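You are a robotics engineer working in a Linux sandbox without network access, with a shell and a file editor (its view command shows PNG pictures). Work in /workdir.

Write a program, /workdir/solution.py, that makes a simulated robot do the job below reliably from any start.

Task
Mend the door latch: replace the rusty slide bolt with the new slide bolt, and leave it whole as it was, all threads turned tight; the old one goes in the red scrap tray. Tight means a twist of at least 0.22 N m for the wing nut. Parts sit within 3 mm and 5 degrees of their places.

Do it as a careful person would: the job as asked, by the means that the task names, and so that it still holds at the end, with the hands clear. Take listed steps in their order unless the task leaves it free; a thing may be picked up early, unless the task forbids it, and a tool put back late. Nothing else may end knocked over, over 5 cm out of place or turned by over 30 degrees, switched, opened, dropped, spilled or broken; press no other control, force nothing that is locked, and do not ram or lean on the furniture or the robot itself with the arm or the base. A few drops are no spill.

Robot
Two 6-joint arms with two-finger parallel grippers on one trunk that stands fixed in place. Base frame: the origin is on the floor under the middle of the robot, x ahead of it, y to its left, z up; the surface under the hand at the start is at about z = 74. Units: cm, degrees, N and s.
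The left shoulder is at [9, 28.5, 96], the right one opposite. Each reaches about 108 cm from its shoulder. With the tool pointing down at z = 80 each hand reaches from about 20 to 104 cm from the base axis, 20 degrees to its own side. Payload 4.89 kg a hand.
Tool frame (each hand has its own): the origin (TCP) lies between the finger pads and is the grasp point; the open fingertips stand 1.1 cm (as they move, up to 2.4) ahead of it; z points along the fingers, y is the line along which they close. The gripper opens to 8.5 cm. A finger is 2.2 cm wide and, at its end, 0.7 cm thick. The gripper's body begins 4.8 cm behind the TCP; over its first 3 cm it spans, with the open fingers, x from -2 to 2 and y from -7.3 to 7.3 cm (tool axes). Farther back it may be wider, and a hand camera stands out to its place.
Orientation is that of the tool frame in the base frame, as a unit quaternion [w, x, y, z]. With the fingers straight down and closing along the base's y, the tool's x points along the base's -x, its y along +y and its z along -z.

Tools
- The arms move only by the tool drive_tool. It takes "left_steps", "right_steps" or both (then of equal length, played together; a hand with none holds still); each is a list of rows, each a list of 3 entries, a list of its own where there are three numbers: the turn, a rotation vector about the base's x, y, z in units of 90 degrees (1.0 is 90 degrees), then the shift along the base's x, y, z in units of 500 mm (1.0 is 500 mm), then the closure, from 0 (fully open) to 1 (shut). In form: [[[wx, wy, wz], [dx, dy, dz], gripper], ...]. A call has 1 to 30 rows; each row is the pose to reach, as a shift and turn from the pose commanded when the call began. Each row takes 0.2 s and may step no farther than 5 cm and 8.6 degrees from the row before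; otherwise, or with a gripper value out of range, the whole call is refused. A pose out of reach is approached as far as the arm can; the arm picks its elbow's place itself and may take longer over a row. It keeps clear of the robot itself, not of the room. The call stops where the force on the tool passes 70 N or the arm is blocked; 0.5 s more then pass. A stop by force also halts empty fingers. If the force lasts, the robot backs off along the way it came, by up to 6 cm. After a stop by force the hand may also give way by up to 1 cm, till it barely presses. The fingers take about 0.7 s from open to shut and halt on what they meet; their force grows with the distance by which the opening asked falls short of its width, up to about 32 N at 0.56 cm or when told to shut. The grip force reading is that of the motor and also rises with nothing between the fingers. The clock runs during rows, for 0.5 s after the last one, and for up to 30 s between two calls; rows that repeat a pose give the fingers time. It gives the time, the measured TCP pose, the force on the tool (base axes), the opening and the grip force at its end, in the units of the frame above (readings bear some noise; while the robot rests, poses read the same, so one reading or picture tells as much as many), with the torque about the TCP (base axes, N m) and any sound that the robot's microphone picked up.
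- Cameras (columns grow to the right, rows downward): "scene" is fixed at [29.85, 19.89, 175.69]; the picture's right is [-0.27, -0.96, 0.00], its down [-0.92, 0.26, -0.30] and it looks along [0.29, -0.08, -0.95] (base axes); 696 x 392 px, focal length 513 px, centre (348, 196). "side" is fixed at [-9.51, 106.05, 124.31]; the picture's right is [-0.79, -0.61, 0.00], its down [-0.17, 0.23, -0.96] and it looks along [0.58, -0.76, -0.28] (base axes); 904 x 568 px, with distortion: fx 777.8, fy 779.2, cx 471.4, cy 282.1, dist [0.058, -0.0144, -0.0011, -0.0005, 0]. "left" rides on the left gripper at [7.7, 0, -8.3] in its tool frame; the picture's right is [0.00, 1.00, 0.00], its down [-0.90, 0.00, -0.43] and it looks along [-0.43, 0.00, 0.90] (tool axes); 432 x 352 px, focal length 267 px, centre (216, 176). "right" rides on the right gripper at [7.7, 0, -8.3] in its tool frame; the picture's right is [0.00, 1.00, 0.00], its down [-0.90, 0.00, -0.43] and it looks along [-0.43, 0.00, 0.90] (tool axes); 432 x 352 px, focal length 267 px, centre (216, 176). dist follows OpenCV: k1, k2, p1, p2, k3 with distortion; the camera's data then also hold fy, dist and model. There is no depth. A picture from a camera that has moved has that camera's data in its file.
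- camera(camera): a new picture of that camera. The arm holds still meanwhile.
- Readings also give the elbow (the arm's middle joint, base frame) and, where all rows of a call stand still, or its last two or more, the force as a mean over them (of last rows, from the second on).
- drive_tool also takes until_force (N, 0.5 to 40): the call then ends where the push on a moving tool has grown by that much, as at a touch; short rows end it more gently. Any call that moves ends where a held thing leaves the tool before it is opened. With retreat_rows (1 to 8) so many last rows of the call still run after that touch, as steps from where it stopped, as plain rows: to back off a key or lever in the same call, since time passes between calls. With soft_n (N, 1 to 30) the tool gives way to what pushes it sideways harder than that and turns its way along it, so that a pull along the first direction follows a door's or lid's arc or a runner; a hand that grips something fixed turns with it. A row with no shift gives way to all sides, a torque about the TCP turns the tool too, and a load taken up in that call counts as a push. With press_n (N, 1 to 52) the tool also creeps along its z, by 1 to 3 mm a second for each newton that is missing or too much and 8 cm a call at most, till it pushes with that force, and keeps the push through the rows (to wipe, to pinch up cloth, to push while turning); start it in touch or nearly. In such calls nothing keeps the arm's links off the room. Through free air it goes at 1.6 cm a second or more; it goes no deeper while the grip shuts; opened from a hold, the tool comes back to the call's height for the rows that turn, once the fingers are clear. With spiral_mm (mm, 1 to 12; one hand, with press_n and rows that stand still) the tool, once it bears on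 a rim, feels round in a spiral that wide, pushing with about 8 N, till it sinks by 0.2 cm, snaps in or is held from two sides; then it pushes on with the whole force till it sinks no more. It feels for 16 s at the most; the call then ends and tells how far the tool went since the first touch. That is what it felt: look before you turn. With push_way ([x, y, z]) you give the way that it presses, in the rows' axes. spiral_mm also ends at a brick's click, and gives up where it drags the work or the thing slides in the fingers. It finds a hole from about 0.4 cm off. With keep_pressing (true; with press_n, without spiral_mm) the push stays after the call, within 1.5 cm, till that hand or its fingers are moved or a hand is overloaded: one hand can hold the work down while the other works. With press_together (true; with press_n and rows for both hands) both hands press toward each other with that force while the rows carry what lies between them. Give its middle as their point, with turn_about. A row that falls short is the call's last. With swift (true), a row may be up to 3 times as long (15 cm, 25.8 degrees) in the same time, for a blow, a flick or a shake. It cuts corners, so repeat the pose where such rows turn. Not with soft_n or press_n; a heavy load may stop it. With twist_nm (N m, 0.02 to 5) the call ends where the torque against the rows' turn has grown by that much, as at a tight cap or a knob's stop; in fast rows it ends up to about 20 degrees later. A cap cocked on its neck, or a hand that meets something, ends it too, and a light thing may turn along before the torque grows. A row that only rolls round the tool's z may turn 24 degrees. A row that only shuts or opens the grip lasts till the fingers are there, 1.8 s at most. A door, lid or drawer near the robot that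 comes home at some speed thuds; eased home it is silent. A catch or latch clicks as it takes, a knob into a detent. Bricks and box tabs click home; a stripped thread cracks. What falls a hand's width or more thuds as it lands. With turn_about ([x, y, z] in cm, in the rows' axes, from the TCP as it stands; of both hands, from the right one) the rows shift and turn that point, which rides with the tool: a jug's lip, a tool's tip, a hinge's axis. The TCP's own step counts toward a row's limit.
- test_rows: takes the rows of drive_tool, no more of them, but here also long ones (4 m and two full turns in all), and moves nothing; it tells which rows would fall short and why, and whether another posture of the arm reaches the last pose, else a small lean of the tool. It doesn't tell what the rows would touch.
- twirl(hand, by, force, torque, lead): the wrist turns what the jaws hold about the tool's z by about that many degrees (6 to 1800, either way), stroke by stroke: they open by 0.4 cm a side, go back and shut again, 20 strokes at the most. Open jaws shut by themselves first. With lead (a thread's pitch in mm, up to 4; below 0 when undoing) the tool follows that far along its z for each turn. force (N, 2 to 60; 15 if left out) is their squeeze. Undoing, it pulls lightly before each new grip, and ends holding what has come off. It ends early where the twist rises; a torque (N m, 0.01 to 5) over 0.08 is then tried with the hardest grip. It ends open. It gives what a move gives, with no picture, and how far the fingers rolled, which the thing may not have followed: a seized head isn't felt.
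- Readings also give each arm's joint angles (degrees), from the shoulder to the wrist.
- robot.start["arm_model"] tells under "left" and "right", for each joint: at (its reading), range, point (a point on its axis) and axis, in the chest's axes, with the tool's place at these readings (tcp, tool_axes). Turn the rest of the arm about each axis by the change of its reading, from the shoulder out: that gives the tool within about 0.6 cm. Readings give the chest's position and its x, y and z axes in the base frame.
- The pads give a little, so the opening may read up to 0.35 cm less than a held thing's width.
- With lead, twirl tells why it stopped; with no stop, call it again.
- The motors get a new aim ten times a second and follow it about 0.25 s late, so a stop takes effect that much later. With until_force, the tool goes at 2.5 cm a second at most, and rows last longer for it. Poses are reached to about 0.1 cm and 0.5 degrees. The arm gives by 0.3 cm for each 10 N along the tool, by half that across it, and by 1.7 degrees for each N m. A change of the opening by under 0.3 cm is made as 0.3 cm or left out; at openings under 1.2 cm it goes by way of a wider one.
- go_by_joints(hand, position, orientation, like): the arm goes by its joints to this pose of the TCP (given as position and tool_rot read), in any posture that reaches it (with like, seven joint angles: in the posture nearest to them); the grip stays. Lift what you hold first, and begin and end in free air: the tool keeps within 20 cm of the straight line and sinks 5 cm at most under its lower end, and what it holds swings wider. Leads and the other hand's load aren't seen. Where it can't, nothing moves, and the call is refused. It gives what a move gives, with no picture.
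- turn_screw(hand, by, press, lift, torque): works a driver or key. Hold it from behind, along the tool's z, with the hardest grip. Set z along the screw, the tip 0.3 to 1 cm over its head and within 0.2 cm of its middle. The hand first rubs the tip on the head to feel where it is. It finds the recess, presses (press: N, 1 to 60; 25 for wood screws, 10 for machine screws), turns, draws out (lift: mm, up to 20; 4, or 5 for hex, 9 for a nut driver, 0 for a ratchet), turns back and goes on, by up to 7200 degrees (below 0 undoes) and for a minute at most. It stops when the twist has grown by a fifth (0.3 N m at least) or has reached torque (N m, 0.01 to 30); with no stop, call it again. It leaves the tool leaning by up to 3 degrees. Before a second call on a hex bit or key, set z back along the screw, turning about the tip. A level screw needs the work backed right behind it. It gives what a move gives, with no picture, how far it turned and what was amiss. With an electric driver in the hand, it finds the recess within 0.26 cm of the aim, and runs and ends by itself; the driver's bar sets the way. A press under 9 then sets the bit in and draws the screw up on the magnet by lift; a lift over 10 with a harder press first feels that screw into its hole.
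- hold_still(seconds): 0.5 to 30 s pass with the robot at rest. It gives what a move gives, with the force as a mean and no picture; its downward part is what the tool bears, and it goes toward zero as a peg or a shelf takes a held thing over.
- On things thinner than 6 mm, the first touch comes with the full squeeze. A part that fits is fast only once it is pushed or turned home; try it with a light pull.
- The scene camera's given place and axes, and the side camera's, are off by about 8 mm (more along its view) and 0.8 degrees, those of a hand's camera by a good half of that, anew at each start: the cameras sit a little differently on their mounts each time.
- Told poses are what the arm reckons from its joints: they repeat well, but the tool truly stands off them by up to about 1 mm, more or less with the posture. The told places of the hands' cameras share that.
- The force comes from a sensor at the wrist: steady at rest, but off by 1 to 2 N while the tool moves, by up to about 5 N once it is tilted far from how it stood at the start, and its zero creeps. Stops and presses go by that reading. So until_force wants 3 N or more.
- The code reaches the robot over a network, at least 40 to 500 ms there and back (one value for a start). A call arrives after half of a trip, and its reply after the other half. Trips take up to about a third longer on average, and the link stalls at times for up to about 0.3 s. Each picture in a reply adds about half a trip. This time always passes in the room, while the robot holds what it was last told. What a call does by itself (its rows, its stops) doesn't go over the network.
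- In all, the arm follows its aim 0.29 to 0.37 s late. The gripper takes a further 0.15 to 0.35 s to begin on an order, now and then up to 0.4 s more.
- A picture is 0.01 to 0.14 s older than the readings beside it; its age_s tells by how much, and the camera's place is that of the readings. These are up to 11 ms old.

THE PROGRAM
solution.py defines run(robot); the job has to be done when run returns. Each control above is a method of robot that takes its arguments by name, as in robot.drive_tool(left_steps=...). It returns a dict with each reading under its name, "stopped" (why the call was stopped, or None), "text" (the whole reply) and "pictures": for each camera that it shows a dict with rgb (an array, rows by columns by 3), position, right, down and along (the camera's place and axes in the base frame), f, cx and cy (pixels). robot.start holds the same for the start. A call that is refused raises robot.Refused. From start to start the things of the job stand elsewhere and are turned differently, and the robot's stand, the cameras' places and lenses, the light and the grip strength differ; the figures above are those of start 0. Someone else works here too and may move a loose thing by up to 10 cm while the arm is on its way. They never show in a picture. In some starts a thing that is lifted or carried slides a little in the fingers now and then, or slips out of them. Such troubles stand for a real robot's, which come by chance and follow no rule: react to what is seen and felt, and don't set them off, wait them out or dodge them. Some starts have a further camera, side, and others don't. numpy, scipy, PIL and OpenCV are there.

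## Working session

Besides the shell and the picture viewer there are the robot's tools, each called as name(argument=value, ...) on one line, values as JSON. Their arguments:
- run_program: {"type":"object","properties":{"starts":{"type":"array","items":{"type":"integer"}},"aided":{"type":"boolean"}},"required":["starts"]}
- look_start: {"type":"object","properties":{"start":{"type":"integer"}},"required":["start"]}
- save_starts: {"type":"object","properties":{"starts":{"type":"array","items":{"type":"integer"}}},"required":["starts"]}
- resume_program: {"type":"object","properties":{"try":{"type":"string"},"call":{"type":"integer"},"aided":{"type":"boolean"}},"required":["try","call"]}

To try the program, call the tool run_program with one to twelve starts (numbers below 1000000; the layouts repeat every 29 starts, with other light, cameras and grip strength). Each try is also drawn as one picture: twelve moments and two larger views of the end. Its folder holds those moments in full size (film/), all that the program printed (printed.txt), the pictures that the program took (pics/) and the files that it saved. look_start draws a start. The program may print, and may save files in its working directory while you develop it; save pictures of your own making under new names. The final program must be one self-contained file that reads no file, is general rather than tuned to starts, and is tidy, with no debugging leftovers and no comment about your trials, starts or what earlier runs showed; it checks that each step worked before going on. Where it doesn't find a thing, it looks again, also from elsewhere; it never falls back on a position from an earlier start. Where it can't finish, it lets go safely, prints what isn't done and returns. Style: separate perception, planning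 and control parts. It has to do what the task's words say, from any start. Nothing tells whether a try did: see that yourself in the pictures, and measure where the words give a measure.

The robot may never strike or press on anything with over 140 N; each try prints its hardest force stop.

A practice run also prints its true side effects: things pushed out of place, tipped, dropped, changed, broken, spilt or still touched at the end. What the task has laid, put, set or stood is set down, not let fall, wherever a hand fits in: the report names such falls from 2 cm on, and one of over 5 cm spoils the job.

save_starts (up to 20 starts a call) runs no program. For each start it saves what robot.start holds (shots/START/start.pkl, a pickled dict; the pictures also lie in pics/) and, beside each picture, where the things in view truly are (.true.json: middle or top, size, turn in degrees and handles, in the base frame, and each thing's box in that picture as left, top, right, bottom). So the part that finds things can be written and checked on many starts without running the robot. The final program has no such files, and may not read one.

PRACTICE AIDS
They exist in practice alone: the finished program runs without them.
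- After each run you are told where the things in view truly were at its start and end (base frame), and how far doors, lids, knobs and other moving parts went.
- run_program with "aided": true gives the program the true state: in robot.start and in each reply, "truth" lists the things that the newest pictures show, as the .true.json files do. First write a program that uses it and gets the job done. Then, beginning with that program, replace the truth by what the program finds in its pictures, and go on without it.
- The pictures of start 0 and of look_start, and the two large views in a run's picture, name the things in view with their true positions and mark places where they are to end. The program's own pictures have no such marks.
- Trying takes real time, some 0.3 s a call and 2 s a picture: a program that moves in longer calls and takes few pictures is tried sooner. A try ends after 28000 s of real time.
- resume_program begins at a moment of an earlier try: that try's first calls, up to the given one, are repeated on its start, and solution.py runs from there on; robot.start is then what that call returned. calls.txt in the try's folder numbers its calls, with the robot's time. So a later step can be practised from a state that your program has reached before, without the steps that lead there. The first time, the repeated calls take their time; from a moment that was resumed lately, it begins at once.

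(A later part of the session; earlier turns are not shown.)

run_program(starts=[524,525,526,527,528,529,530,531,532,533,534,535], aided=false)

```text
start 524: the program ran to its end; ended at 1030 s after 544 calls; force stops 0; side effects: none; picture: runs/031_start524/film.png
truly, at the start (base frame, cm): new slide bolt middle [43.0, 23.5, 76.0], turned 92.0 degrees; latch cover middle [69.5, 10.0, 78.7], turned -90.0 degrees; wing nut middle [65.1, 10.0, 78.8], turned -90.0 degrees; wing nut middle [73.9, 10.0, 78.8], turned -90.0 degrees; rusty slide bolt middle [69.5, 10.8, 78.6], turned -90.0 degrees; red scrap tray top [70.5, -17.5, 74.4], turned -90.0 degrees; red scrap tray middle [70.5, -17.5, 75.5], turned -90.0 degrees; leaflet middle [91.5, 14.9, 87.3], turned -86.0 degrees
truly, at the end (base frame, cm): new slide bolt middle [69.5, 10.8, 78.6], turned -90.0 degrees; latch cover middle [69.5, 10.0, 78.7], turned -90.0 degrees; wing nut middle [65.1, 10.0, 78.8], turned 54.0 degrees; wing nut middle [73.9, 10.0, 78.8], turned -125.0 degrees; rusty slide bolt middle [70.4, -17.3, 76.4], turned 0.0 degrees; red scrap tray top [70.5, -17.5, 74.4], turned -90.0 degrees
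wing nut: it slipped in the fingers
new bolt: it slipped in the fingers
The latch is mended.

start 525: the program ran to its end; ended at 1494 s after 702 calls; force stops 0; side effects: none; picture: runs/031_start525/film.png
truly, at the start (base frame, cm): new slide bolt middle [63.7, 34.1, 76.0], turned -178.0 degrees; latch cover middle [74.5, -5.0, 78.7], turned -90.0 degrees; wing nut middle [70.1, -5.0, 78.8], turned -90.0 degrees; wing nut middle [78.9, -5.0, 78.8], turned -90.0 degrees; rusty slide bolt middle [74.5, -4.2, 78.6], turned -90.0 degrees; red scrap tray top [75.5, -32.5, 74.4], turned -90.0 degrees; red scrap tray middle [75.5, -32.5, 75.5], turned -90.0 degrees
truly, at the end (base frame, cm): new slide bolt middle [74.6, -4.3, 78.6], turned -90.0 degrees; latch cover middle [74.5, -4.9, 78.7], turned -90.0 degrees; wing nut middle [70.1, -5.0, 78.8], turned 54.0 degrees; wing nut middle [78.9, -5.0, 78.8], turned -124.0 degrees; rusty slide bolt middle [75.4, -32.4, 76.4], turned -180.0 degrees; red scrap tray top [75.5, -32.5, 74.4], turned -90.0 degrees
wing nut: it slipped in the fingers
wing nut: it is stuck
wing nut: it is stuck
cover: it is no longer where it was
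wing nut: it slipped in the fingers
The latch is mended.

start 526: the program ran to its end; ended at 1182 s after 508 calls; force stops 0; side effects: none; picture: runs/031_start526/film.png
truly, at the start (base frame, cm): new slide bolt middle [48.4, 9.7, 76.0], turned 111.0 degrees; latch cover middle [69.5, -5.0, 78.7], turned -90.0 degrees; wing nut middle [65.1, -5.0, 78.8], turned -90.0 degrees; wing nut middle [73.9, -5.0, 78.8], turned -90.0 degrees; rusty slide bolt middle [69.5, -4.2, 78.6], turned -90.0 degrees; red scrap tray top [70.5, -32.5, 74.4], turned -90.0 degrees; red scrap tray middle [70.5, -32.5, 75.5], turned -90.0 degrees; leaflet middle [90.4, 2.5, 87.3], turned -90.0 degrees
truly, at the end (base frame, cm): new slide bolt middle [69.5, -4.2, 78.6], turned -90.0 degrees; latch cover middle [69.5, -5.0, 78.7], turned -90.0 degrees; wing nut middle [65.1, -5.0, 78.8], turned -130.0 degrees; wing nut middle [73.9, -5.0, 78.8], turned 50.0 degrees; rusty slide bolt middle [70.4, -32.3, 76.4], turned 0.0 degrees; red scrap tray top [70.5, -32.5, 74.4], turned -90.0 degrees
new bolt: it is no longer where it was
The latch is mended.

start 527: the program ran to its end; ended at 942 s after 481 calls; force stops 0; side effects: none; picture: runs/031_start527/film.png
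truly, at the start (base frame, cm): new slide bolt middle [57.1, -6.9, 76.0], turned -45.0 degrees; latch cover middle [74.5, -10.0, 78.7], turned -90.0 degrees; wing nut middle [70.1, -10.0, 78.8], turned -90.0 degrees; wing nut middle [78.9, -10.0, 78.8], turned -90.0 degrees; rusty slide bolt middle [74.5, -9.2, 78.6], turned -90.0 degrees; red scrap tray top [75.5, -37.5, 74.4], turned -90.0 degrees; red scrap tray middle [75.5, -37.5, 75.5], turned -90.0 degrees
truly, at the end (base frame, cm): new slide bolt middle [74.5, -9.3, 78.6], turned -90.0 degrees; latch cover middle [74.5, -10.0, 78.7], turned -90.0 degrees; wing nut middle [70.1, -10.0, 78.8], turned 54.0 degrees; wing nut middle [78.9, -10.0, 78.8], turned -126.0 degrees; rusty slide bolt middle [75.8, -37.4, 76.4], turned 0.0 degrees; red scrap tray top [75.5, -37.5, 74.4], turned -90.0 degrees
The latch is mended.

start 528: the program ran to its end; ended at 1003 s after 495 calls; force stops 0; side effects: none; picture: runs/031_start528/film.png
truly, at the start (base frame, cm): new slide bolt middle [72.6, 35.3, 76.0], turned 133.0 degrees; latch cover middle [69.5, 0.0, 78.7], turned -90.0 degrees; wing nut middle [65.1, 0.0, 78.8], turned -90.0 degrees; wing nut middle [73.9, 0.0, 78.8], turned -90.0 degrees; rusty slide bolt middle [69.5, 0.8, 78.6], turned -90.0 degrees; red scrap tray top [70.5, -27.5, 74.4], turned -90.0 degrees; red scrap tray middle [70.5, -27.5, 75.5], turned -90.0 degrees
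truly, at the end (base frame, cm): new slide bolt middle [69.5, 0.8, 78.6], turned -90.0 degrees; latch cover middle [69.4, 0.0, 78.7], turned -90.0 degrees; wing nut middle [65.1, 0.0, 78.8], turned -128.0 degrees; wing nut middle [73.9, 0.0, 78.8], turned -125.0 degrees; rusty slide bolt middle [70.3, -27.3, 76.4], turned 0.0 degrees; red scrap tray top [70.5, -27.5, 74.4], turned -90.0 degrees
The latch is mended.

start 529: the program ran to its end; ended at 964 s after 483 calls; force stops 0; side effects: none; picture: runs/031_start529/film.png
truly, at the start (base frame, cm): new slide bolt middle [60.8, 23.2, 76.0], turned -167.0 degrees; latch cover middle [69.5, 5.0, 78.7], turned -90.0 degrees; wing nut middle [65.1, 5.0, 78.8], turned -90.0 degrees; wing nut middle [73.9, 5.0, 78.8], turned -90.0 degrees; rusty slide bolt middle [69.5, 5.8, 78.6], turned -90.0 degrees; red scrap tray top [70.5, -22.5, 74.4], turned -90.0 degrees; leaflet middle [97.6, 18.9, 87.3], turned -90.0 degrees; red scrap tray middle [70.5, -22.5, 75.5], turned -90.0 degrees
truly, at the end (base frame, cm): new slide bolt middle [69.6, 5.6, 78.6], turned -90.0 degrees; latch cover middle [69.5, 5.0, 78.7], turned -90.0 degrees; wing nut middle [65.1, 5.0, 78.8], turned -126.0 degrees; wing nut middle [73.9, 5.0, 78.8], turned -126.0 degrees; rusty slide bolt middle [70.3, -22.3, 76.4], turned -180.0 degrees; red scrap tray top [70.5, -22.5, 74.4], turned -90.0 degrees
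The latch is mended.

start 530: the program ran to its end; ended at 941 s after 493 calls; force stops 0; side effects: none; picture: runs/031_start530/film.png
truly, at the start (base frame, cm): new slide bolt middle [70.8, 34.4, 76.0], turned -8.0 degrees; latch cover middle [69.5, 5.0, 78.7], turned -90.0 degrees; wing nut middle [65.1, 5.0, 78.8], turned -90.0 degrees; wing nut middle [73.9, 5.0, 78.8], turned -90.0 degrees; rusty slide bolt middle [69.5, 5.8, 78.6], turned -90.0 degrees; red scrap tray top [70.5, -22.5, 74.4], turned -90.0 degrees; red scrap tray middle [70.5, -22.5, 75.5], turned -90.0 degrees
truly, at the end (base frame, cm): new slide bolt middle [69.5, 5.6, 78.6], turned -90.0 degrees; latch cover middle [69.5, 5.0, 78.7], turned -90.0 degrees; wing nut middle [65.1, 5.0, 78.8], turned 55.0 degrees; wing nut middle [73.9, 5.0, 78.8], turned 51.0 degrees; rusty slide bolt middle [70.3, -22.3, 76.4], turned 0.0 degrees; red scrap tray top [70.5, -22.5, 74.4], turned -90.0 degrees
The latch is mended.

start 531: the program ran to its end; ended at 897 s after 491 calls; force stops 0; side effects: none; picture: runs/031_start531/film.png
truly, at the start (base frame, cm): new slide bolt middle [61.8, 21.7, 76.0], turned -106.0 degrees; latch cover middle [74.5, -5.0, 78.7], turned -90.0 degrees; wing nut middle [70.1, -5.0, 78.8], turned -90.0 degrees; wing nut middle [78.9, -5.0, 78.8], turned -90.0 degrees; rusty slide bolt middle [74.5, -4.2, 78.6], turned -90.0 degrees; red scrap tray top [75.5, -32.5, 74.4], turned -90.0 degrees; red scrap tray middle [75.5, -32.5, 75.5], turned -90.0 degrees
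truly, at the end (base frame, cm): new slide bolt middle [74.5, -4.4, 78.6], turned -90.0 degrees; latch cover middle [74.5, -5.1, 78.7], turned -90.0 degrees; wing nut middle [70.1, -5.0, 78.8], turned -126.0 degrees; wing nut middle [78.9, -5.0, 78.8], turned -124.0 degrees; rusty slide bolt middle [75.8, -32.4, 76.4], turned 0.0 degrees; red scrap tray top [75.5, -32.5, 74.4], turned -90.0 degrees
The latch is mended.

start 532: the program ran to its end; ended at 979 s after 507 calls; force stops 0; side effects: none; picture: runs/031_start532/film.png
truly, at the start (base frame, cm): new slide bolt middle [72.9, 17.5, 76.0], turned -8.0 degrees; latch cover middle [69.5, -5.0, 78.7], turned -90.0 degrees; wing nut middle [65.1, -5.0, 78.8], turned -90.0 degrees; wing nut middle [73.9, -5.0, 78.8], turned -90.0 degrees; rusty slide bolt middle [69.5, -4.2, 78.6], turned -90.0 degrees; red scrap tray top [70.5, -32.5, 74.4], turned -90.0 degrees; red scrap tray middle [70.5, -32.5, 75.5], turned -90.0 degrees; leaflet middle [96.7, -12.9, 87.3], turned -92.0 degrees
truly, at the end (base frame, cm): new slide bolt middle [69.5, -4.2, 78.6], turned -90.0 degrees; latch cover middle [69.5, -5.0, 78.7], turned -90.0 degrees; wing nut middle [65.1, -5.0, 78.8], turned -126.0 degrees; wing nut middle [73.9, -5.0, 78.8], turned -128.0 degrees; rusty slide bolt middle [70.4, -32.3, 76.4], turned 0.0 degrees; red scrap tray top [70.5, -32.5, 74.4], turned -90.0 degrees
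new bolt: it is no longer where it was
The latch is mended.

start 533: the program ran to its end; ended at 1018 s after 545 calls; force stops 0; side effects: none; picture: runs/031_start533/film.png
truly, at the start (base frame, cm): new slide bolt middle [67.6, 31.0, 76.0], turned 39.0 degrees; latch cover middle [79.5, 10.0, 78.7], turned -90.0 degrees; wing nut middle [75.1, 10.0, 78.8], turned -90.0 degrees; wing nut middle [83.9, 10.0, 78.8], turned -90.0 degrees; rusty slide bolt middle [79.5, 10.8, 78.6], turned -90.0 degrees; red scrap tray top [80.5, -17.5, 74.4], turned -90.0 degrees; red scrap tray middle [80.5, -17.5, 75.5], turned -90.0 degrees
truly, at the end (base frame, cm): new slide bolt middle [70.8, 27.7, 75.6], turned 1.0 degrees; latch cover middle [60.5, 10.0, 75.3], turned -90.0 degrees; wing nut middle [57.5, -4.1, 75.1], turned 94.0 degrees; wing nut middle [64.5, -4.0, 75.1], turned 92.0 degrees; rusty slide bolt middle [80.8, -17.4, 76.4], turned 0.0 degrees; red scrap tray top [80.5, -17.5, 74.4], turned -90.0 degrees
new bolt: it slipped in the fingers
Stopped: the new bolt did not get to its place.  Not done: laying in the new bolt; putting on the cover; tightening the wing nuts; checking the new bolt's place.

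start 534: the program ran to its end; ended at 1007 s after 531 calls; force stops 0; side effects: none; picture: runs/031_start534/film.png
truly, at the start (base frame, cm): new slide bolt middle [47.7, 21.7, 76.0], turned -151.0 degrees; latch cover middle [64.5, 0.0, 78.7], turned -90.0 degrees; wing nut middle [60.1, 0.0, 78.8], turned -90.0 degrees; wing nut middle [68.9, 0.0, 78.8], turned -90.0 degrees; rusty slide bolt middle [64.5, 0.8, 78.6], turned -90.0 degrees; red scrap tray top [65.5, -27.5, 74.4], turned -90.0 degrees; red scrap tray middle [65.5, -27.5, 75.5], turned -90.0 degrees
truly, at the end (base frame, cm): new slide bolt middle [64.4, 0.7, 78.6], turned -90.0 degrees; latch cover middle [64.5, 0.1, 78.7], turned -90.0 degrees; wing nut middle [60.1, 0.0, 78.8], turned -124.0 degrees; wing nut middle [68.9, 0.0, 78.8], turned 53.0 degrees; rusty slide bolt middle [65.4, -27.4, 76.4], turned 180.0 degrees; red scrap tray top [65.5, -27.5, 74.4], turned -90.0 degrees; red scrap tray middle [65.5, -27.5, 75.5], turned -90.0 degrees
wing nut: it is no longer where it was
The latch is mended.

start 535: the program ran to its end; ended at 965 s after 511 calls; force stops 0; side effects: none; picture: runs/031_start535/film.png
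truly, at the start (base frame, cm): new slide bolt middle [62.1, 26.6, 76.0], turned 144.0 degrees; latch cover middle [69.5, -5.0, 78.7], turned -90.0 degrees; wing nut middle [65.1, -5.0, 78.8], turned -90.0 degrees; wing nut middle [73.9, -5.0, 78.8], turned -90.0 degrees; rusty slide bolt middle [69.5, -4.2, 78.6], turned -90.0 degrees; red scrap tray top [70.5, -32.5, 74.4], turned -90.0 degrees; red scrap tray middle [70.5, -32.5, 75.5], turned -90.0 degrees
truly, at the end (base frame, cm): new slide bolt middle [69.5, -4.4, 78.6], turned -90.0 degrees; latch cover middle [69.5, -5.0, 78.7], turned -90.0 degrees; wing nut middle [65.1, -5.0, 78.8], turned 54.0 degrees; wing nut middle [73.9, -5.0, 78.8], turned 53.0 degrees; rusty slide bolt middle [70.8, -32.4, 76.4], turned 180.0 degrees; red scrap tray top [70.5, -32.5, 74.4], turned -90.0 degrees
new bolt: it is no longer where it was
The latch is mended.
```

View /workdir/runs/031_start533/film.png

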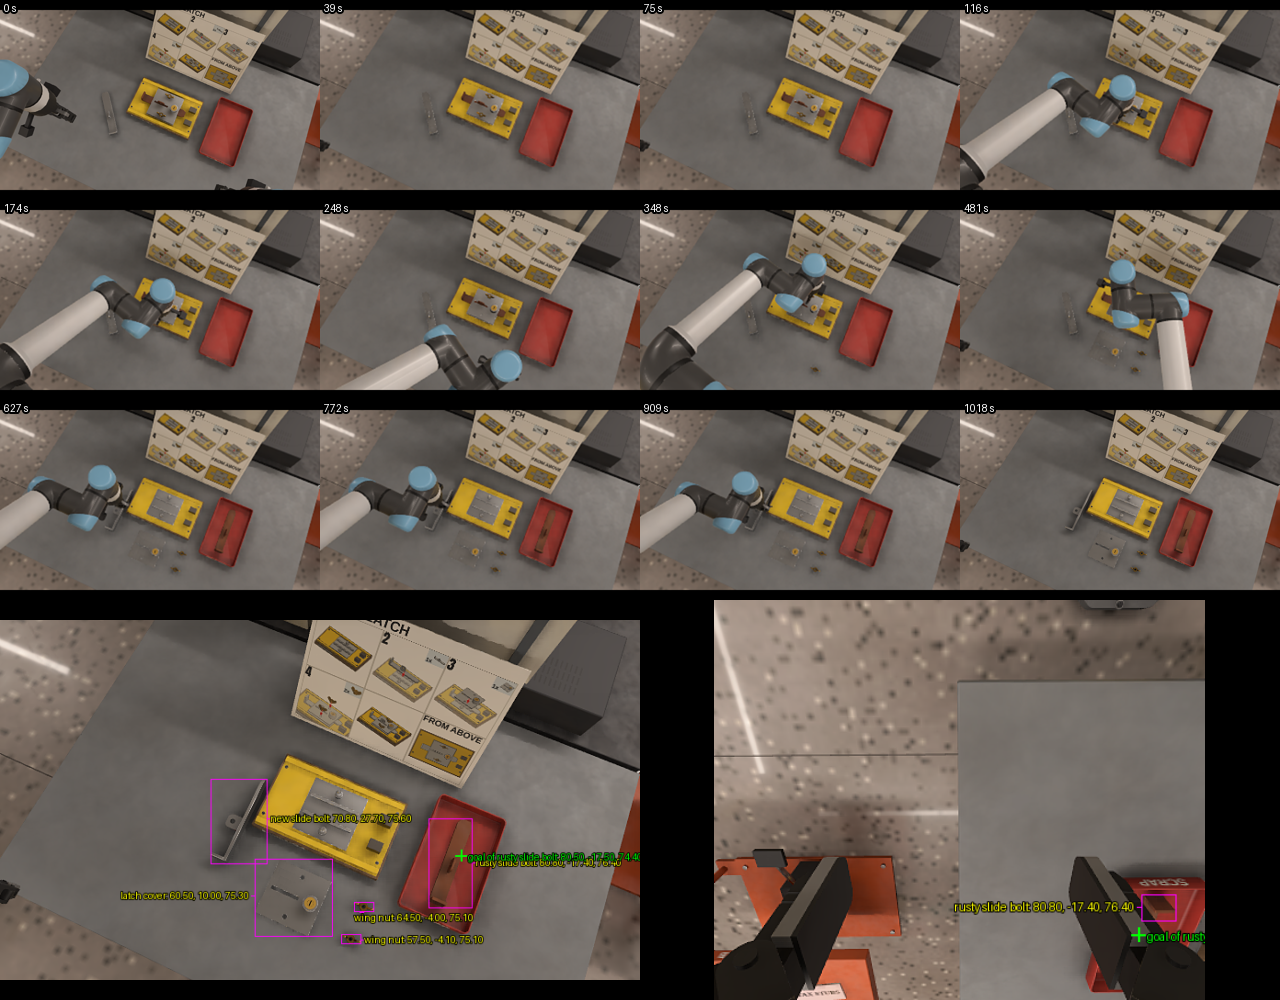

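```bash
cd /workdir && cat runs/031_start533/printed.txt && ls runs/031_start533/pics | wc -l && ls runs/031_start533/pics | grep png | tr '\n' ' ' && echo && sed -n '215,545p' runs/031_start533/calls.txt | awk '{printf "%s:%s:%s ", $1,$2,substr($4,1,3)}'
```

```text
new bolt: it slipped in the fingers
Stopped: the new bolt did not get to its place.  Not done: laying in the new bolt; putting on the cover; tightening the wing nuts; checking the new bolt's place.
204
000_left.png 000_right.png 000_scene.png 000_side.png 003_scene.png 007_left.png 010_left.png 014_left.png 017_left.png 021_left.png 024_left.png 028_left.png 037_right.png 044_right.png 047_right.png 051_right.png 056_right.png 060_right.png 063_scene.png 067_right.png 070_right.png 073_scene.png 077_left.png 080_left.png 085_left.png 089_left.png 093_left.png 138_left.png 148_left.png 152_left.png 156_left.png 159_left.png 164_left.png 204_left.png 213_left.png 217_left.png 221_left.png 224_left.png 228_left.png 233_left.png 236_left.png 246_left.png 249_left.png 253_left.png 256_left.png 262_right.png 265_right.png 269_right.png 272_right.png 276_right.png 281_right.png 284_right.png 294_right.png 297_right.png 301_right.png 304_right.png 309_left.png 313_left.png 317_left.png 321_left.png 330_left.png 334_left.png 338_left.png 341_left.png 352_left.png 355_left.png 365_left.png 368_left.png 379_left.png 382_left.png 393_left.png 396_left.png 406_left.png 409_left.png 420_left.png 423_left.png 434_left.png 437_left.png 447_left.png 450_left.png 461_left.png 464_left.png 474_left.png 477_left.png 488_left.png 491_left.png 501_left.png 504_left.png 515_left.png 518_left.png 528_left.png 531_left.png 542_left.png 545_left.png 555_left.png 558_left.png 569_left.png 572_left.png 582_left.png 585_left.png 596_left.png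 599_left.png 
215:439.8:tes 216:442.9:dri 217:443.2:cam 218:451.8:dri 219:452.0:tes 220:452.3:tes 221:456.2:dri 222:456.5:cam 223:456.9:tes 224:460.1:dri 225:460.3:cam 226:461.6:tes 227:461.8:tes 228:465.1:dri 229:465.4:cam 230:465.9:tes 231:469.0:dri 232:469.3:cam 233:474.8:tes 234:475.1:tes 235:478.8:dri 236:479.1:cam 237:480.6:dri 238:483.2:dri 239:485.3:dri 240:485.6:cam 241:488.5:dri 242:494.5:dri 243:494.8:cam 244:496.3:dri 245:502.0:dri 246:504.0:dri 247:505.5:dri 248:505.8:tes 249:506.1:tes 250:507.6:dri 251:510.8:dri 252:511.1:cam 253:511.5:tes 254:514.7:dri 255:515.0:cam 256:516.3:tes 257:516.5:tes 258:518.1:dri 259:518.4:cam 260:518.8:tes 261:522.0:dri 262:522.3:cam 263:526.5:dri 264:526.8:tes 265:527.1:tes 266:530.2:dri 267:530.5:cam 268:530.9:tes 269:534.1:dri 270:534.4:cam 271:534.9:tes 272:535.2:tes 273:539.1:dri 274:539.4:cam 275:540.9:dri 276:543.4:dri 277:545.6:dri 278:545.9:cam 279:548.2:dri 280:551.2:dri 281:553.5:dri 282:555.0:dri 283:555.3:tes 284:555.6:tes 285:556.9:dri 286:559.1:dri 287:559.4:cam 288:559.9:tes 289:563.0:dri 290:563.3:cam 291:567.5:tes 292:567.7:tes 293:571.1:dri 294:571.4:cam 295:571.8:tes 296:575.0:dri 297:575.3:cam 298:579.7:dri 299:585.2:dri 300:586.8:dri 301:588.9:dri 302:590.4:dri 303:590.7:tes 304:591.0:tes 305:592.4:dri 306:594.5:dri 307:594.8:cam 308:595.3:tes 309:598.4:dri 310:598.7:cam 311:603.1:dri 312:608.7:dri 313:610.2:dri 314:612.3:dri 315:613.9:dri 316:614.1:tes 317:614.4:tes 318:615.8:dri 319:618.0:dri 320:618.2:cam 321:618.7:tes 322:621.8:dri 323:622.1:cam 324:626.5:dri 325:632.1:dri 326:633.6:dri 327:635.5:dri 328:637.1:dri 329:637.4:tes 330:637.6:tes 331:639.0:dri 332:641.1:dri 333:641.5:cam 334:641.9:tes 335:645.0:dri 336:645.3:cam 337:649.7:dri 338:655.3:dri 339:656.8:dri 340:658.7:dri 341:660.3:dri 342:660.6:tes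 343:660.9:tes 344:662.2:dri 345:664.4:dri 346:664.7:cam 347:665.1:tes 348:668.2:dri 349:668.5:cam 350:673.0:dri 351:678.5:dri 352:680.0:dri 353:681.9:dri 354:683.5:dri 355:683.8:tes 356:684.1:tes 357:685.4:dri 358:687.6:dri 359:687.9:cam 360:688.3:tes 361:691.4:dri 362:691.7:cam 363:696.1:dri 364:701.6:dri 365:703.2:dri 366:705.1:dri 367:706.6:dri 368:706.9:tes 369:707.2:tes 370:708.6:dri 371:710.7:dri 372:711.0:cam 373:711.5:tes 374:714.6:dri 375:714.9:cam 376:719.3:dri 377:724.8:dri 378:726.3:dri 379:728.5:dri 380:730.0:dri 381:730.3:tes 382:730.6:tes 383:731.9:dri 384:733.4:dri 385:733.7:cam 386:734.2:tes 387:737.3:dri 388:737.6:cam 389:742.0:dri 390:747.5:dri 391:749.1:dri 392:751.2:dri 393:752.7:dri 394:753.0:tes 395:753.3:tes 396:754.6:dri 397:756.8:dri 398:757.1:cam 399:757.6:tes 400:760.7:dri 401:761.0:cam 402:765.4:dri 403:770.9:dri 404:772.2:dri 405:774.2:dri 406:775.7:dri 407:776.0:tes 408:776.3:tes 409:777.6:dri 410:779.8:dri 411:780.1:cam 412:780.5:tes 413:783.7:dri 414:784.0:cam 415:788.4:dri 416:793.9:dri 417:795.2:dri 418:797.4:dri 419:798.9:dri 420:799.2:tes 421:799.5:tes 422:800.8:dri 423:803.0:dri 424:803.3:cam 425:803.7:tes 426:806.9:dri 427:807.1:cam 428:811.5:dri 429:817.0:dri 430:818.4:dri 431:820.5:dri 432:822.0:dri 433:822.3:tes 434:822.6:tes 435:824.0:dri 436:826.1:dri 437:826.4:cam 438:826.9:tes 439:830.0:dri 440:830.3:cam 441:834.7:dri 442:840.2:dri 443:841.8:dri 444:843.9:dri 445:845.4:dri 446:845.7:tes 447:846.0:tes 448:847.4:dri 449:848.9:dri 450:849.2:cam 451:849.6:tes 452:852.8:dri 453:853.1:cam 454:857.5:dri 455:863.0:dri 456:864.5:dri 457:866.7:dri 458:868.2:dri 459:868.5:tes 460:868.8:tes 461:870.1:dri 462:871.7:dri 463:872.0:cam 464:872.4:tes 465:875.5:dri 466:875.8:cam 467:880.2:dri 468:885.8:dri 469:887.1:dri 470:889.2:dri 471:890.8:dri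 472:891.1:tes 473:891.4:tes 474:892.7:dri 475:894.9:dri 476:895.2:cam 477:895.6:tes 478:898.8:dri 479:899.0:cam 480:903.5:dri 481:909.0:dri 482:910.5:dri 483:912.7:dri 484:914.2:dri 485:914.5:tes 486:914.8:tes 487:916.1:dri 488:918.3:dri 489:918.6:cam 490:919.0:tes 491:922.2:dri 492:922.5:cam 493:926.9:dri 494:932.4:dri 495:933.7:dri 496:935.7:dri 497:937.2:dri 498:937.5:tes 499:937.8:tes 500:939.1:dri 501:941.3:dri 502:941.6:cam 503:942.0:tes 504:945.2:dri 505:945.5:cam 506:949.9:dri 507:955.4:dri 508:956.8:dri 509:958.9:dri 510:960.4:dri 511:960.7:tes 512:961.0:tes 513:962.3:dri 514:964.5:dri 515:964.8:cam 516:965.2:tes 517:968.4:dri 518:968.7:cam 519:973.1:dri 520:978.6:dri 521:980.1:dri 522:982.2:dri 523:983.8:dri 524:984.1:tes 525:984.4:tes 526:985.7:dri 527:987.2:dri 528:987.5:cam 529:988.0:tes 530:991.1:dri 531:991.4:cam 532:995.8:dri 533:1001.4:dri 534:1002.9:dri 535:1004.8:dri 536:1006.4:dri 537:1006.6:tes 538:1006.9:tes 539:1008.3:dri 540:1010.4:dri 541:1010.7:cam 542:1011.2:tes 543:1014.3:dri 544:1014.6:cam 545:1018.4:dri 
```

```bash
cd /workdir && wc -l src/* && cat dev/mk.sh && sed -n '/    def pick(self/,$p' src/60_job.py
```

```text
   13 src/00_head.py
  194 src/10_geometry.py
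  245 src/20_models.py
  416 src/30_perception.py
  249 src/40_planning.py
  107 src/50_control.py
  530 src/60_job.py
 1754 total
#!/bin/bash
cd /workdir
cat src/*.py > solution.py
if [ "$1" != final ]; then cat dev/wrap.py "$@" >> solution.py; fi
python3 -m py_compile solution.py && wc -l solution.py; rm -rf __pycache__
awk 'length>100{print FILENAME": "FNR}' src/*.py
    def pick(self, thing, grasp):
        """Grip a thing, and unscrew it if it is a nut on a stud."""
        arm, others = self.hands.arm, self.kit.besides(thing)
        self.hands.travel(thing.pose @ grasp.hand @ pose(z=HOVER), grasp.opening)
        play = (0.3, 0.3, 1e-4, 1e-4, 1e-4, 3)
        score, seen = best_fit([arm.look()], thing, [thing.pose], others, play, (5, 3, 2))
        if score < LIKELY - 0.1 or distance(seen, thing.pose) > 0.5:
            raise Setback("it is no longer where it was")
        thing.pose = seen

        hand, wrench = thing.pose @ grasp.hand, None
        if thing.on_stud:
            thing.stud.tight, wrench = False, Wrench(arm, thing.stud, thing.pose[2, 3] - TABLE)
            hand = wrench.hand_at(yaw_of(hand))
        arm.move(hand @ pose(z=HOVER - 1))
        if arm.feel(hand, 5, 0.4) and distance(arm.aim, hand) > 0.3:
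            thing.misses.append(hand)
            raise Setback("the fingers met something on their way down")
        arm.set_opening(SHUT)
        if not arm.grips(0, grasp.width + 0.5):
            thing.misses.append(hand)
            raise Setback("the fingers missed it")

        if wrench:
            wrench.undo()
            self.held = inverse(grasp.hand)
        else:
            aside = transform(inverse(arm.hand) @ thing.pose, grasp.pinch)[1]
            centred = nudged(thing.pose, -aside * arm.hand[:3, 1])
            score, seen = best_fit([arm.look()], thing, [centred], others, play, (5, 3, 2))
            self.held = inverse(arm.hand) @ (seen if score > LIKELY else centred)
        thing.pose, self.held_width = arm.hand @ self.held, arm.width

    def expect_in_hand(self, thing):
        thing.pose = self.hands.arm.hand @ self.held
        if not self.hands.arm.grips(self.held_width - 0.35, self.held_width + 0.35):
            raise Setback("it slipped in the fingers")

    def carry(self, place, grasp, offset):
        """Lift the held thing and take it to just above its place."""
        arm, thing = self.hands.arm, place.thing
        start, goal = arm.aim, place.anchor.pose @ offset @ inverse(self.held)
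        path = carrying_path(place, self.held, grasp.width, start, goal)
        try:
            if arm.feel(path[0], 14, 0.5):
                thing.misses.append(start)
                raise Setback("it is stuck")
            arm.move(*path)
        finally:
            self.expect_in_hand(thing)

    def put(self, place, grasp, offset):
        """Carry the held thing to a place and lower it in.  Tells whether it got there."""
        arm, thing, tray = self.hands.arm, place.thing, self.kit.tray
        self.carry(place, grasp, offset)
        for shift in place.shifts:
            view = arm.look()
            if place.exact:
                score, seen = pose_in_hand(view, thing, thing.pose)
                if score < LIKELY:
                    return False
                thing.pose, self.held = seen, inverse(arm.hand) @ seen
                self.finder.check_latch([view])
            elif place.anchor is tray and colour_share([view], tray, tray.pose) < 0.5:
                return False

            goal = nudged(place.anchor.pose @ offset, shift)
            hand = goal @ inverse(self.held)
            try:
                arm.move(raised(hand, arm.aim[2, 3] - hand[2, 3]))
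                touched = arm.feel(raised(hand, -1.5), 3, 0.2)
            finally:
                self.expect_in_hand(thing)
            if touched and thing.pose[2, 3] < goal[2, 3] + place.gap and self.fasten(place):
                self.held = None
                return True
            arm.move(raised(arm.aim, 0.9))
            self.expect_in_hand(thing)
        return False

    def fasten(self, place):
        """Screw a nut on and tighten it; other things need nothing.  Tells whether it stays."""
        if isinstance(place, Stud):
            wrench = Wrench(self.hands.arm, place, THREAD_START - THREAD_PITCH / 2)
            if not wrench.start(self.held):
                return False
            self.held, place.thing.pose = None, place.pose
            place.tight = wrench.do_up()
            place.thing.pose = wrench.hand_at(yaw_of(self.hands.arm.aim) - 90) @ pose(z=-NUT_GRIP)
        return True

    def let_go(self):
        """Set down whatever is held, open the fingers and draw them back."""
        arm = self.hands.arm
        if arm is None or arm.opening == WIDE:
            return
        if self.held is not None and arm.width > 0.2:
            arm.feel(raised(arm.aim, -10), 3, 0.3)
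        self.held = None
        if arm.opening == SHUT:
            arm.set_opening(max(arm.width + 1.5, 2.5))
        arm.drive((spread([arm.aim, arm.aim @ pose(z=HOVER)], 1.5), arm.opening))


def run(robot):
    job = Job(robot)
    steps = job.steps()
    try:
        while steps:
            steps[0][1]()
            steps.pop(0)
        print("The latch is mended.")
    except (Failure, Setback, robot.Refused) as trouble:
        print(f"Stopped: {trouble}.  Not done: {'; '.join(name for name, _ in steps)}.")
    try:
        job.let_go()
        job.hands.park()
    except (Setback, robot.Refused) as trouble:
        print(f"The hand could not be parked: {trouble}.")
```

```bash
cd /workdir && cat src/40*.py
```

```text
# ---------------------------------------------------------------------------
# Planning: places, grasps and paths
# ---------------------------------------------------------------------------

# A held thing can slide this far before it leaves the fingers; it is carried that much higher.
MOST_SLIDE = 2.4
MOST_YAW = 125.0
MOST_LEAN = 60.0
# Behind the latch stands the leaflet.  Things swing only up to this far behind its middle.
FRONT_OF_LEAFLET = 8.0


class Place:
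    """Where a thing is to go, and how it is set down there.

    It may first touch up to `gap` above its place; each of the `shifts` is one try.
    A `rim` round the place stands that much higher.
    """

    gap = MOST_SLIDE - 0.2
    rim = 0.0
    shifts = [(0, 0, 0)] * 2
    exact = False

    def __init__(self, kit, thing):
        self.kit, self.thing = kit, thing
        self.anchor = kit.board

    def offsets(self, grasp):
        """The poses, relative to the anchor, in which the thing may be set down; best first."""
        raise NotImplementedError

    def holds(self):
        """Whether the thing is there."""
        raise NotImplementedError


class Seat(Place):
    """A part's own place on the latch, with a tolerance along each of its axes."""

    gap = 0.4
    shifts = [(0, 0, 0)] + [(x, y, 0) for x, y in [*circle(0, 0, 0.07, 4), *circle(0, 0, 0.14, 6)]]
    exact = True

    def __init__(self, kit, thing, offset, tolerance=0.17):
        super().__init__(kit, thing)
        self.offset, self.tolerance = offset, tolerance

    @property
    def pose(self):
        return self.anchor.pose @ self.offset

    def offsets(self, grasp):
        return [self.offset]

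    def holds(self):
        off = np.abs(inverse(self.pose) @ self.thing.pose)[:3, 3]
        return np.all(off < self.tolerance) and angle_between(self.thing.pose, self.pose) < 2.5


class Stud(Seat):
    """A wing nut's place.  The nut is set down on the start of the thread."""

    gap = 0.25

    def __init__(self, kit, nut, side):
        super().__init__(kit, nut, pose(side * STUD_OFFSET, 0, NUT_SEAT), 0.2)
        nut.stud, self.tight = self, False

    def offsets(self, grasp):
        """The hand stands upright, with a clockwise half turn ahead of it."""
        offset = raised(self.offset, THREAD_START - NUT_SEAT) @ pose(yaw=90 - yaw_of(grasp.hand))
        return [offset] if tilt_of(grasp.hand) < 5 else []

    def carries(self):
        """Whether the nut is on this stud at all."""
        local = inverse(self.pose) @ self.thing.pose
        return np.hypot(*local[:2, 3]) < 0.4 and abs(local[2, 3]) < 1.2 and tilt_of(local) < 15

    def holds(self):
        return self.tight and distance(self.thing.pose, self.pose) < self.tolerance


class Scrap(Place):
    """The floor of the scrap tray."""

    rim = TRAY_RIM - TRAY_FLOOR

    def __init__(self, kit, thing):
        super().__init__(kit, thing)
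        self.anchor = kit.tray

    def offsets(self, grasp):
        return [pose(z=TRAY_FLOOR, yaw=yaw) for yaw in (90, -90)]

    def holds(self):
        corners = transform(inverse(self.anchor.pose) @ self.thing.pose, self.thing.shape.corners)
        return np.all(np.abs(corners[:, :2]) < TRAY_HALF_SIZE) and corners[:, 2].min() < 1.0


class Spot(Place):
    """Free table in front of the latch, near a wished point and away from shunned ones."""

    def __init__(self, kit, thing, wish, shunned=()):
        super().__init__(kit, thing)
        self.wish, self.shunned = wish, shunned

    def point(self):
        room = max(np.hypot(*self.thing.shape.corners[:, :2].T).max() + 1.5,
                   9.0 if tilt_of(self.thing.pose) > 30 else 5.0)
        taken = np.vstack([transform(inverse(self.anchor.pose) @ other.pose, other.shape.points)
                           for other in self.kit.besides(self.thing)] + list(self.shunned))
        points = patch(np.arange(-31, -12), np.arange(-26, 27), 0)
        gaps = np.array([np.hypot(*(taken - point)[:, :2].T).min() for point in points])
        costs = np.hypot(*(points[:, :2] - self.wish).T) + 100 * np.maximum(room - gaps, 0)
        return points[costs.argmin()]

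    def offsets(self, grasp):
        """The thing is set down as upright as the hand can lean for."""
        axis, offsets = np.cross(grasp.hand[:3, 2], (0, 0, 1)) + 1e-9, []
        for excess in {max(tilt_of(grasp.hand) - lean, 0) for lean in (MOST_LEAN - 2, 48, 35, 0)}:
            tipped = nudged(np.eye(4), turn=np.radians(excess) * axis / np.linalg.norm(axis))
            tipped = raised(tipped, -transform(tipped, self.thing.shape.corners)[:, 2].min())
            offsets += [pose(*self.point, yaw) @ tipped for yaw in both_ways(45, 90, 135) + [180]]
        return sorted(offsets, key=lambda offset: round(tilt_of(offset)))

    def holds(self):
        corners = transform(inverse(self.anchor.pose) @ self.thing.pose, self.thing.shape.corners)
        return (tilt_of(self.thing.pose) < 4 and abs(self.thing.pose[2, 3] - TABLE) < 0.2
                and corners[:, 0].max() < -10.0)


def headroom_of(grasp, hand, terrain):
    """How far the gripper stays above the terrain: on its way in, and once it has shut."""
    wide, shut = (gripper_shape(opening, True) for opening in (grasp.opening, grasp.width))
    return min(terrain.headroom(wide, hand @ pose(z=1.5)), terrain.headroom(wide, hand),
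               terrain.headroom(shut, hand))


def improvised_grasps(thing, terrain):
    """Grasps for a thing that lies tipped over or hemmed in, as deep as the terrain allows."""
    for pinch, way in itertools.product(thing.pinches, (1, -1)):
        contacts = transform(thing.pose, pinch)
        x, y, z = way * (contacts[1] - contacts[0])
        yaw, slope = np.degrees([np.arctan2(-x, y), np.arctan2(z, np.hypot(x, y))])
        rolls = {roll for roll in (0, round(slope / 2), round(slope)) if abs(slope - roll) < 25}
        angles = [(0, lean) for lean in both_ways(15, 33, 46)] + [(12, 0), (-12, 0)]
        for roll, (turn, lean), aside, play in itertools.product(
                rolls, angles, both_ways(0.4, 0.8), (1.5, 0.7)):
            hand = pose(*contacts.mean(0), yaw + turn, 0, roll) @ pose(pitch=lean)
            hand = hand @ pose(aside, 0, 1.4)
            if tilt_of(hand) > MOST_LEAN or abs(yaw_of(hand)) > MOST_YAW:
                continue
            width = round(abs(hand[:3, 1] @ (x, y, z)), 1)
            grasp = Grasp(hand, pinch.mean(0), width, play=play)
            hand = raised(hand, max(-headroom_of(grasp, hand, terrain), 0))
            bite = bite_of(thing, inverse(thing.pose) @ hand, pinch, width)
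            if bite > (0.2 if lean else 0):
                skew = 4 * max(abs(slope - roll) - 9, 0) + abs(turn)
                drawback = 25 + skew + 100 * max(0.5 - bite, 0) - 8 * play
                yield Grasp(inverse(thing.pose) @ hand, grasp.pinch, width, drawback, play)


def bite_of(thing, hand, pinch, width):
    """How far within the pads a pinch lies; 0 if they would shut on something else first."""
    x, y, z = transform(inverse(hand), thing.shape.surface).T
    tip = fingertip_level(width)
    if np.any((np.abs(x) < PAD_HALF + 0.1) & (z > tip - 0.1) & (np.abs(y) > width / 2 + 0.3)):
        return 0.0
    x, _, z = transform(inverse(hand), pinch).T
    return min(z.min() - tip, PAD_HALF - np.abs(x).max())


def transfers(place, grasp_in_use=None):
    """The ways to bring a thing to a place, as (grasp, offset, hand poses); best first."""
    thing, ways = place.thing, []
    terrain = Terrain(place.kit.besides(thing), 0.2)
    grasps = [grasp_in_use] if grasp_in_use else list(thing.grasps)
    if thing.on_stud:
        grasps = [grasp for grasp in grasps if tilt_of(grasp.hand) < 5]
    elif not (grasp_in_use or place.exact):
        grasps += improvised_grasps(thing, terrain)
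    for grasp in grasps:
        start = thing.pose @ grasp.hand
        misses = sum(distance(start, miss) < 0.6 and angle_between(start, miss) < 12
                     for miss in thing.misses)
        for rank, offset in enumerate(place.offsets(grasp)):
            hands = [place.anchor.pose @ offset @ grasp.hand] + ([] if grasp_in_use else [start])
            if all(abs(yaw_of(hand)) <= MOST_YAW and tilt_of(hand) <= MOST_LEAN for hand in hands):
                topples = np.interp(tilt_of(offset), (0, 43, 50, 180), (0, 20, 110, 160))
                cost = grasp.drawback + 30 * misses + rank + topples + sum(
                    0.5 * tilt_of(hand) + 0.1 * max(abs(yaw_of(hand)) - 80, 0) for hand in hands)
                ways.append((cost, grasp, offset, hands))
    for _, grasp, offset, hands in sorted(ways, key=lambda way: way[0]):
        if all(headroom_of(grasp, hand, terrain) > -0.02 for hand in hands):
            yield grasp, offset, hands


def dragging_hands(kit, thing):
    """From and to where the shut fingertips can draw a hemmed-in thing towards the open.

    A way that has been tried in vain comes last.
    """
    others, points = kit.besides(thing), transform(thing.pose, thing.shape.points)
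    taken = np.vstack([transform(other.pose, other.shape.surface) for other in others])
    walls = KDTree(taken[taken[:, 2] > points[:, 2].min() + 0.3, :2])

    def promise(shift):
        tried = sum(np.hypot(*((thing.middle - goal)[:2] + shift)) < 2.5 for goal in thing.drags)
        room = sum(walls.query(points[:, :2] + share * shift)[0].min() for share in shares)
        return room - 100 * tried

    shares = (0, 0.2, 0.4, 0.7, 1)
    shifts = sorted(circle(0, 0, 3, 16), key=promise, reverse=True)
    terrain, top, fingers = Terrain(others, 0.2), Terrain([thing], 0), gripper_shape(0, True)
    spots = sorted(patch(np.arange(-2, 2.1, 0.5), np.arange(-2, 2.1, 0.5), 0), key=np.linalg.norm)
    for shift, spot, yaw in itertools.product(shifts, spots, both_ways(30, 60, 90)):
        hand = pose(*(thing.middle + spot), yaw)
        hand = raised(hand, -top.headroom(fingers, hand))
        if all(terrain.headroom(fingers, nudged(hand, (*(share * shift), 0))) > 0.1
               for share in shares):
            return hand, nudged(hand, (*shift, 0))
    return None


def route(start, goal, front):
    """The corners of a way that turns and goes sideways only at x up to `front`."""
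    return [start, *(nudged(end, (min(front - end[0, 3], 0), 0, 0)) for end in (start, goal)), goal]


def carrying_path(place, held, width, start, goal):
    """Hand poses from above start to above goal that keep the held thing low, but clear."""
    kit, thing = place.kit, place.thing
    terrain = Terrain(kit.besides(thing), 1.5)
    gripper = gripper_shape(width, True)
    middle = pose(*transform(held, thing.shape.middle))
    front = kit.board.pose[0, 3] + FRONT_OF_LEAFLET - thing.shape.radius
    corners = route(start @ middle, goal @ middle, front)
    hands = [start] + [frame @ inverse(middle) for frame in spread(corners, 1.5, 6)]
    heights = np.array([hand[2, 3] + max(MOST_SLIDE - terrain.headroom(thing.shape, hand @ held),
                                         1.0 - terrain.headroom(gripper, hand)) for hand in hands])
    heights[-1] = max(heights[-1], goal[2, 3] + place.rim + MOST_SLIDE)
    heights = np.minimum(np.maximum.accumulate(heights), np.maximum.accumulate(heights[::-1])[::-1])
    index = np.arange(len(hands))
    return [raised(hand, (heights - 1.5 * np.abs(index - k)).max() - hand[2, 3])
            for k, hand in enumerate(hands)]
```

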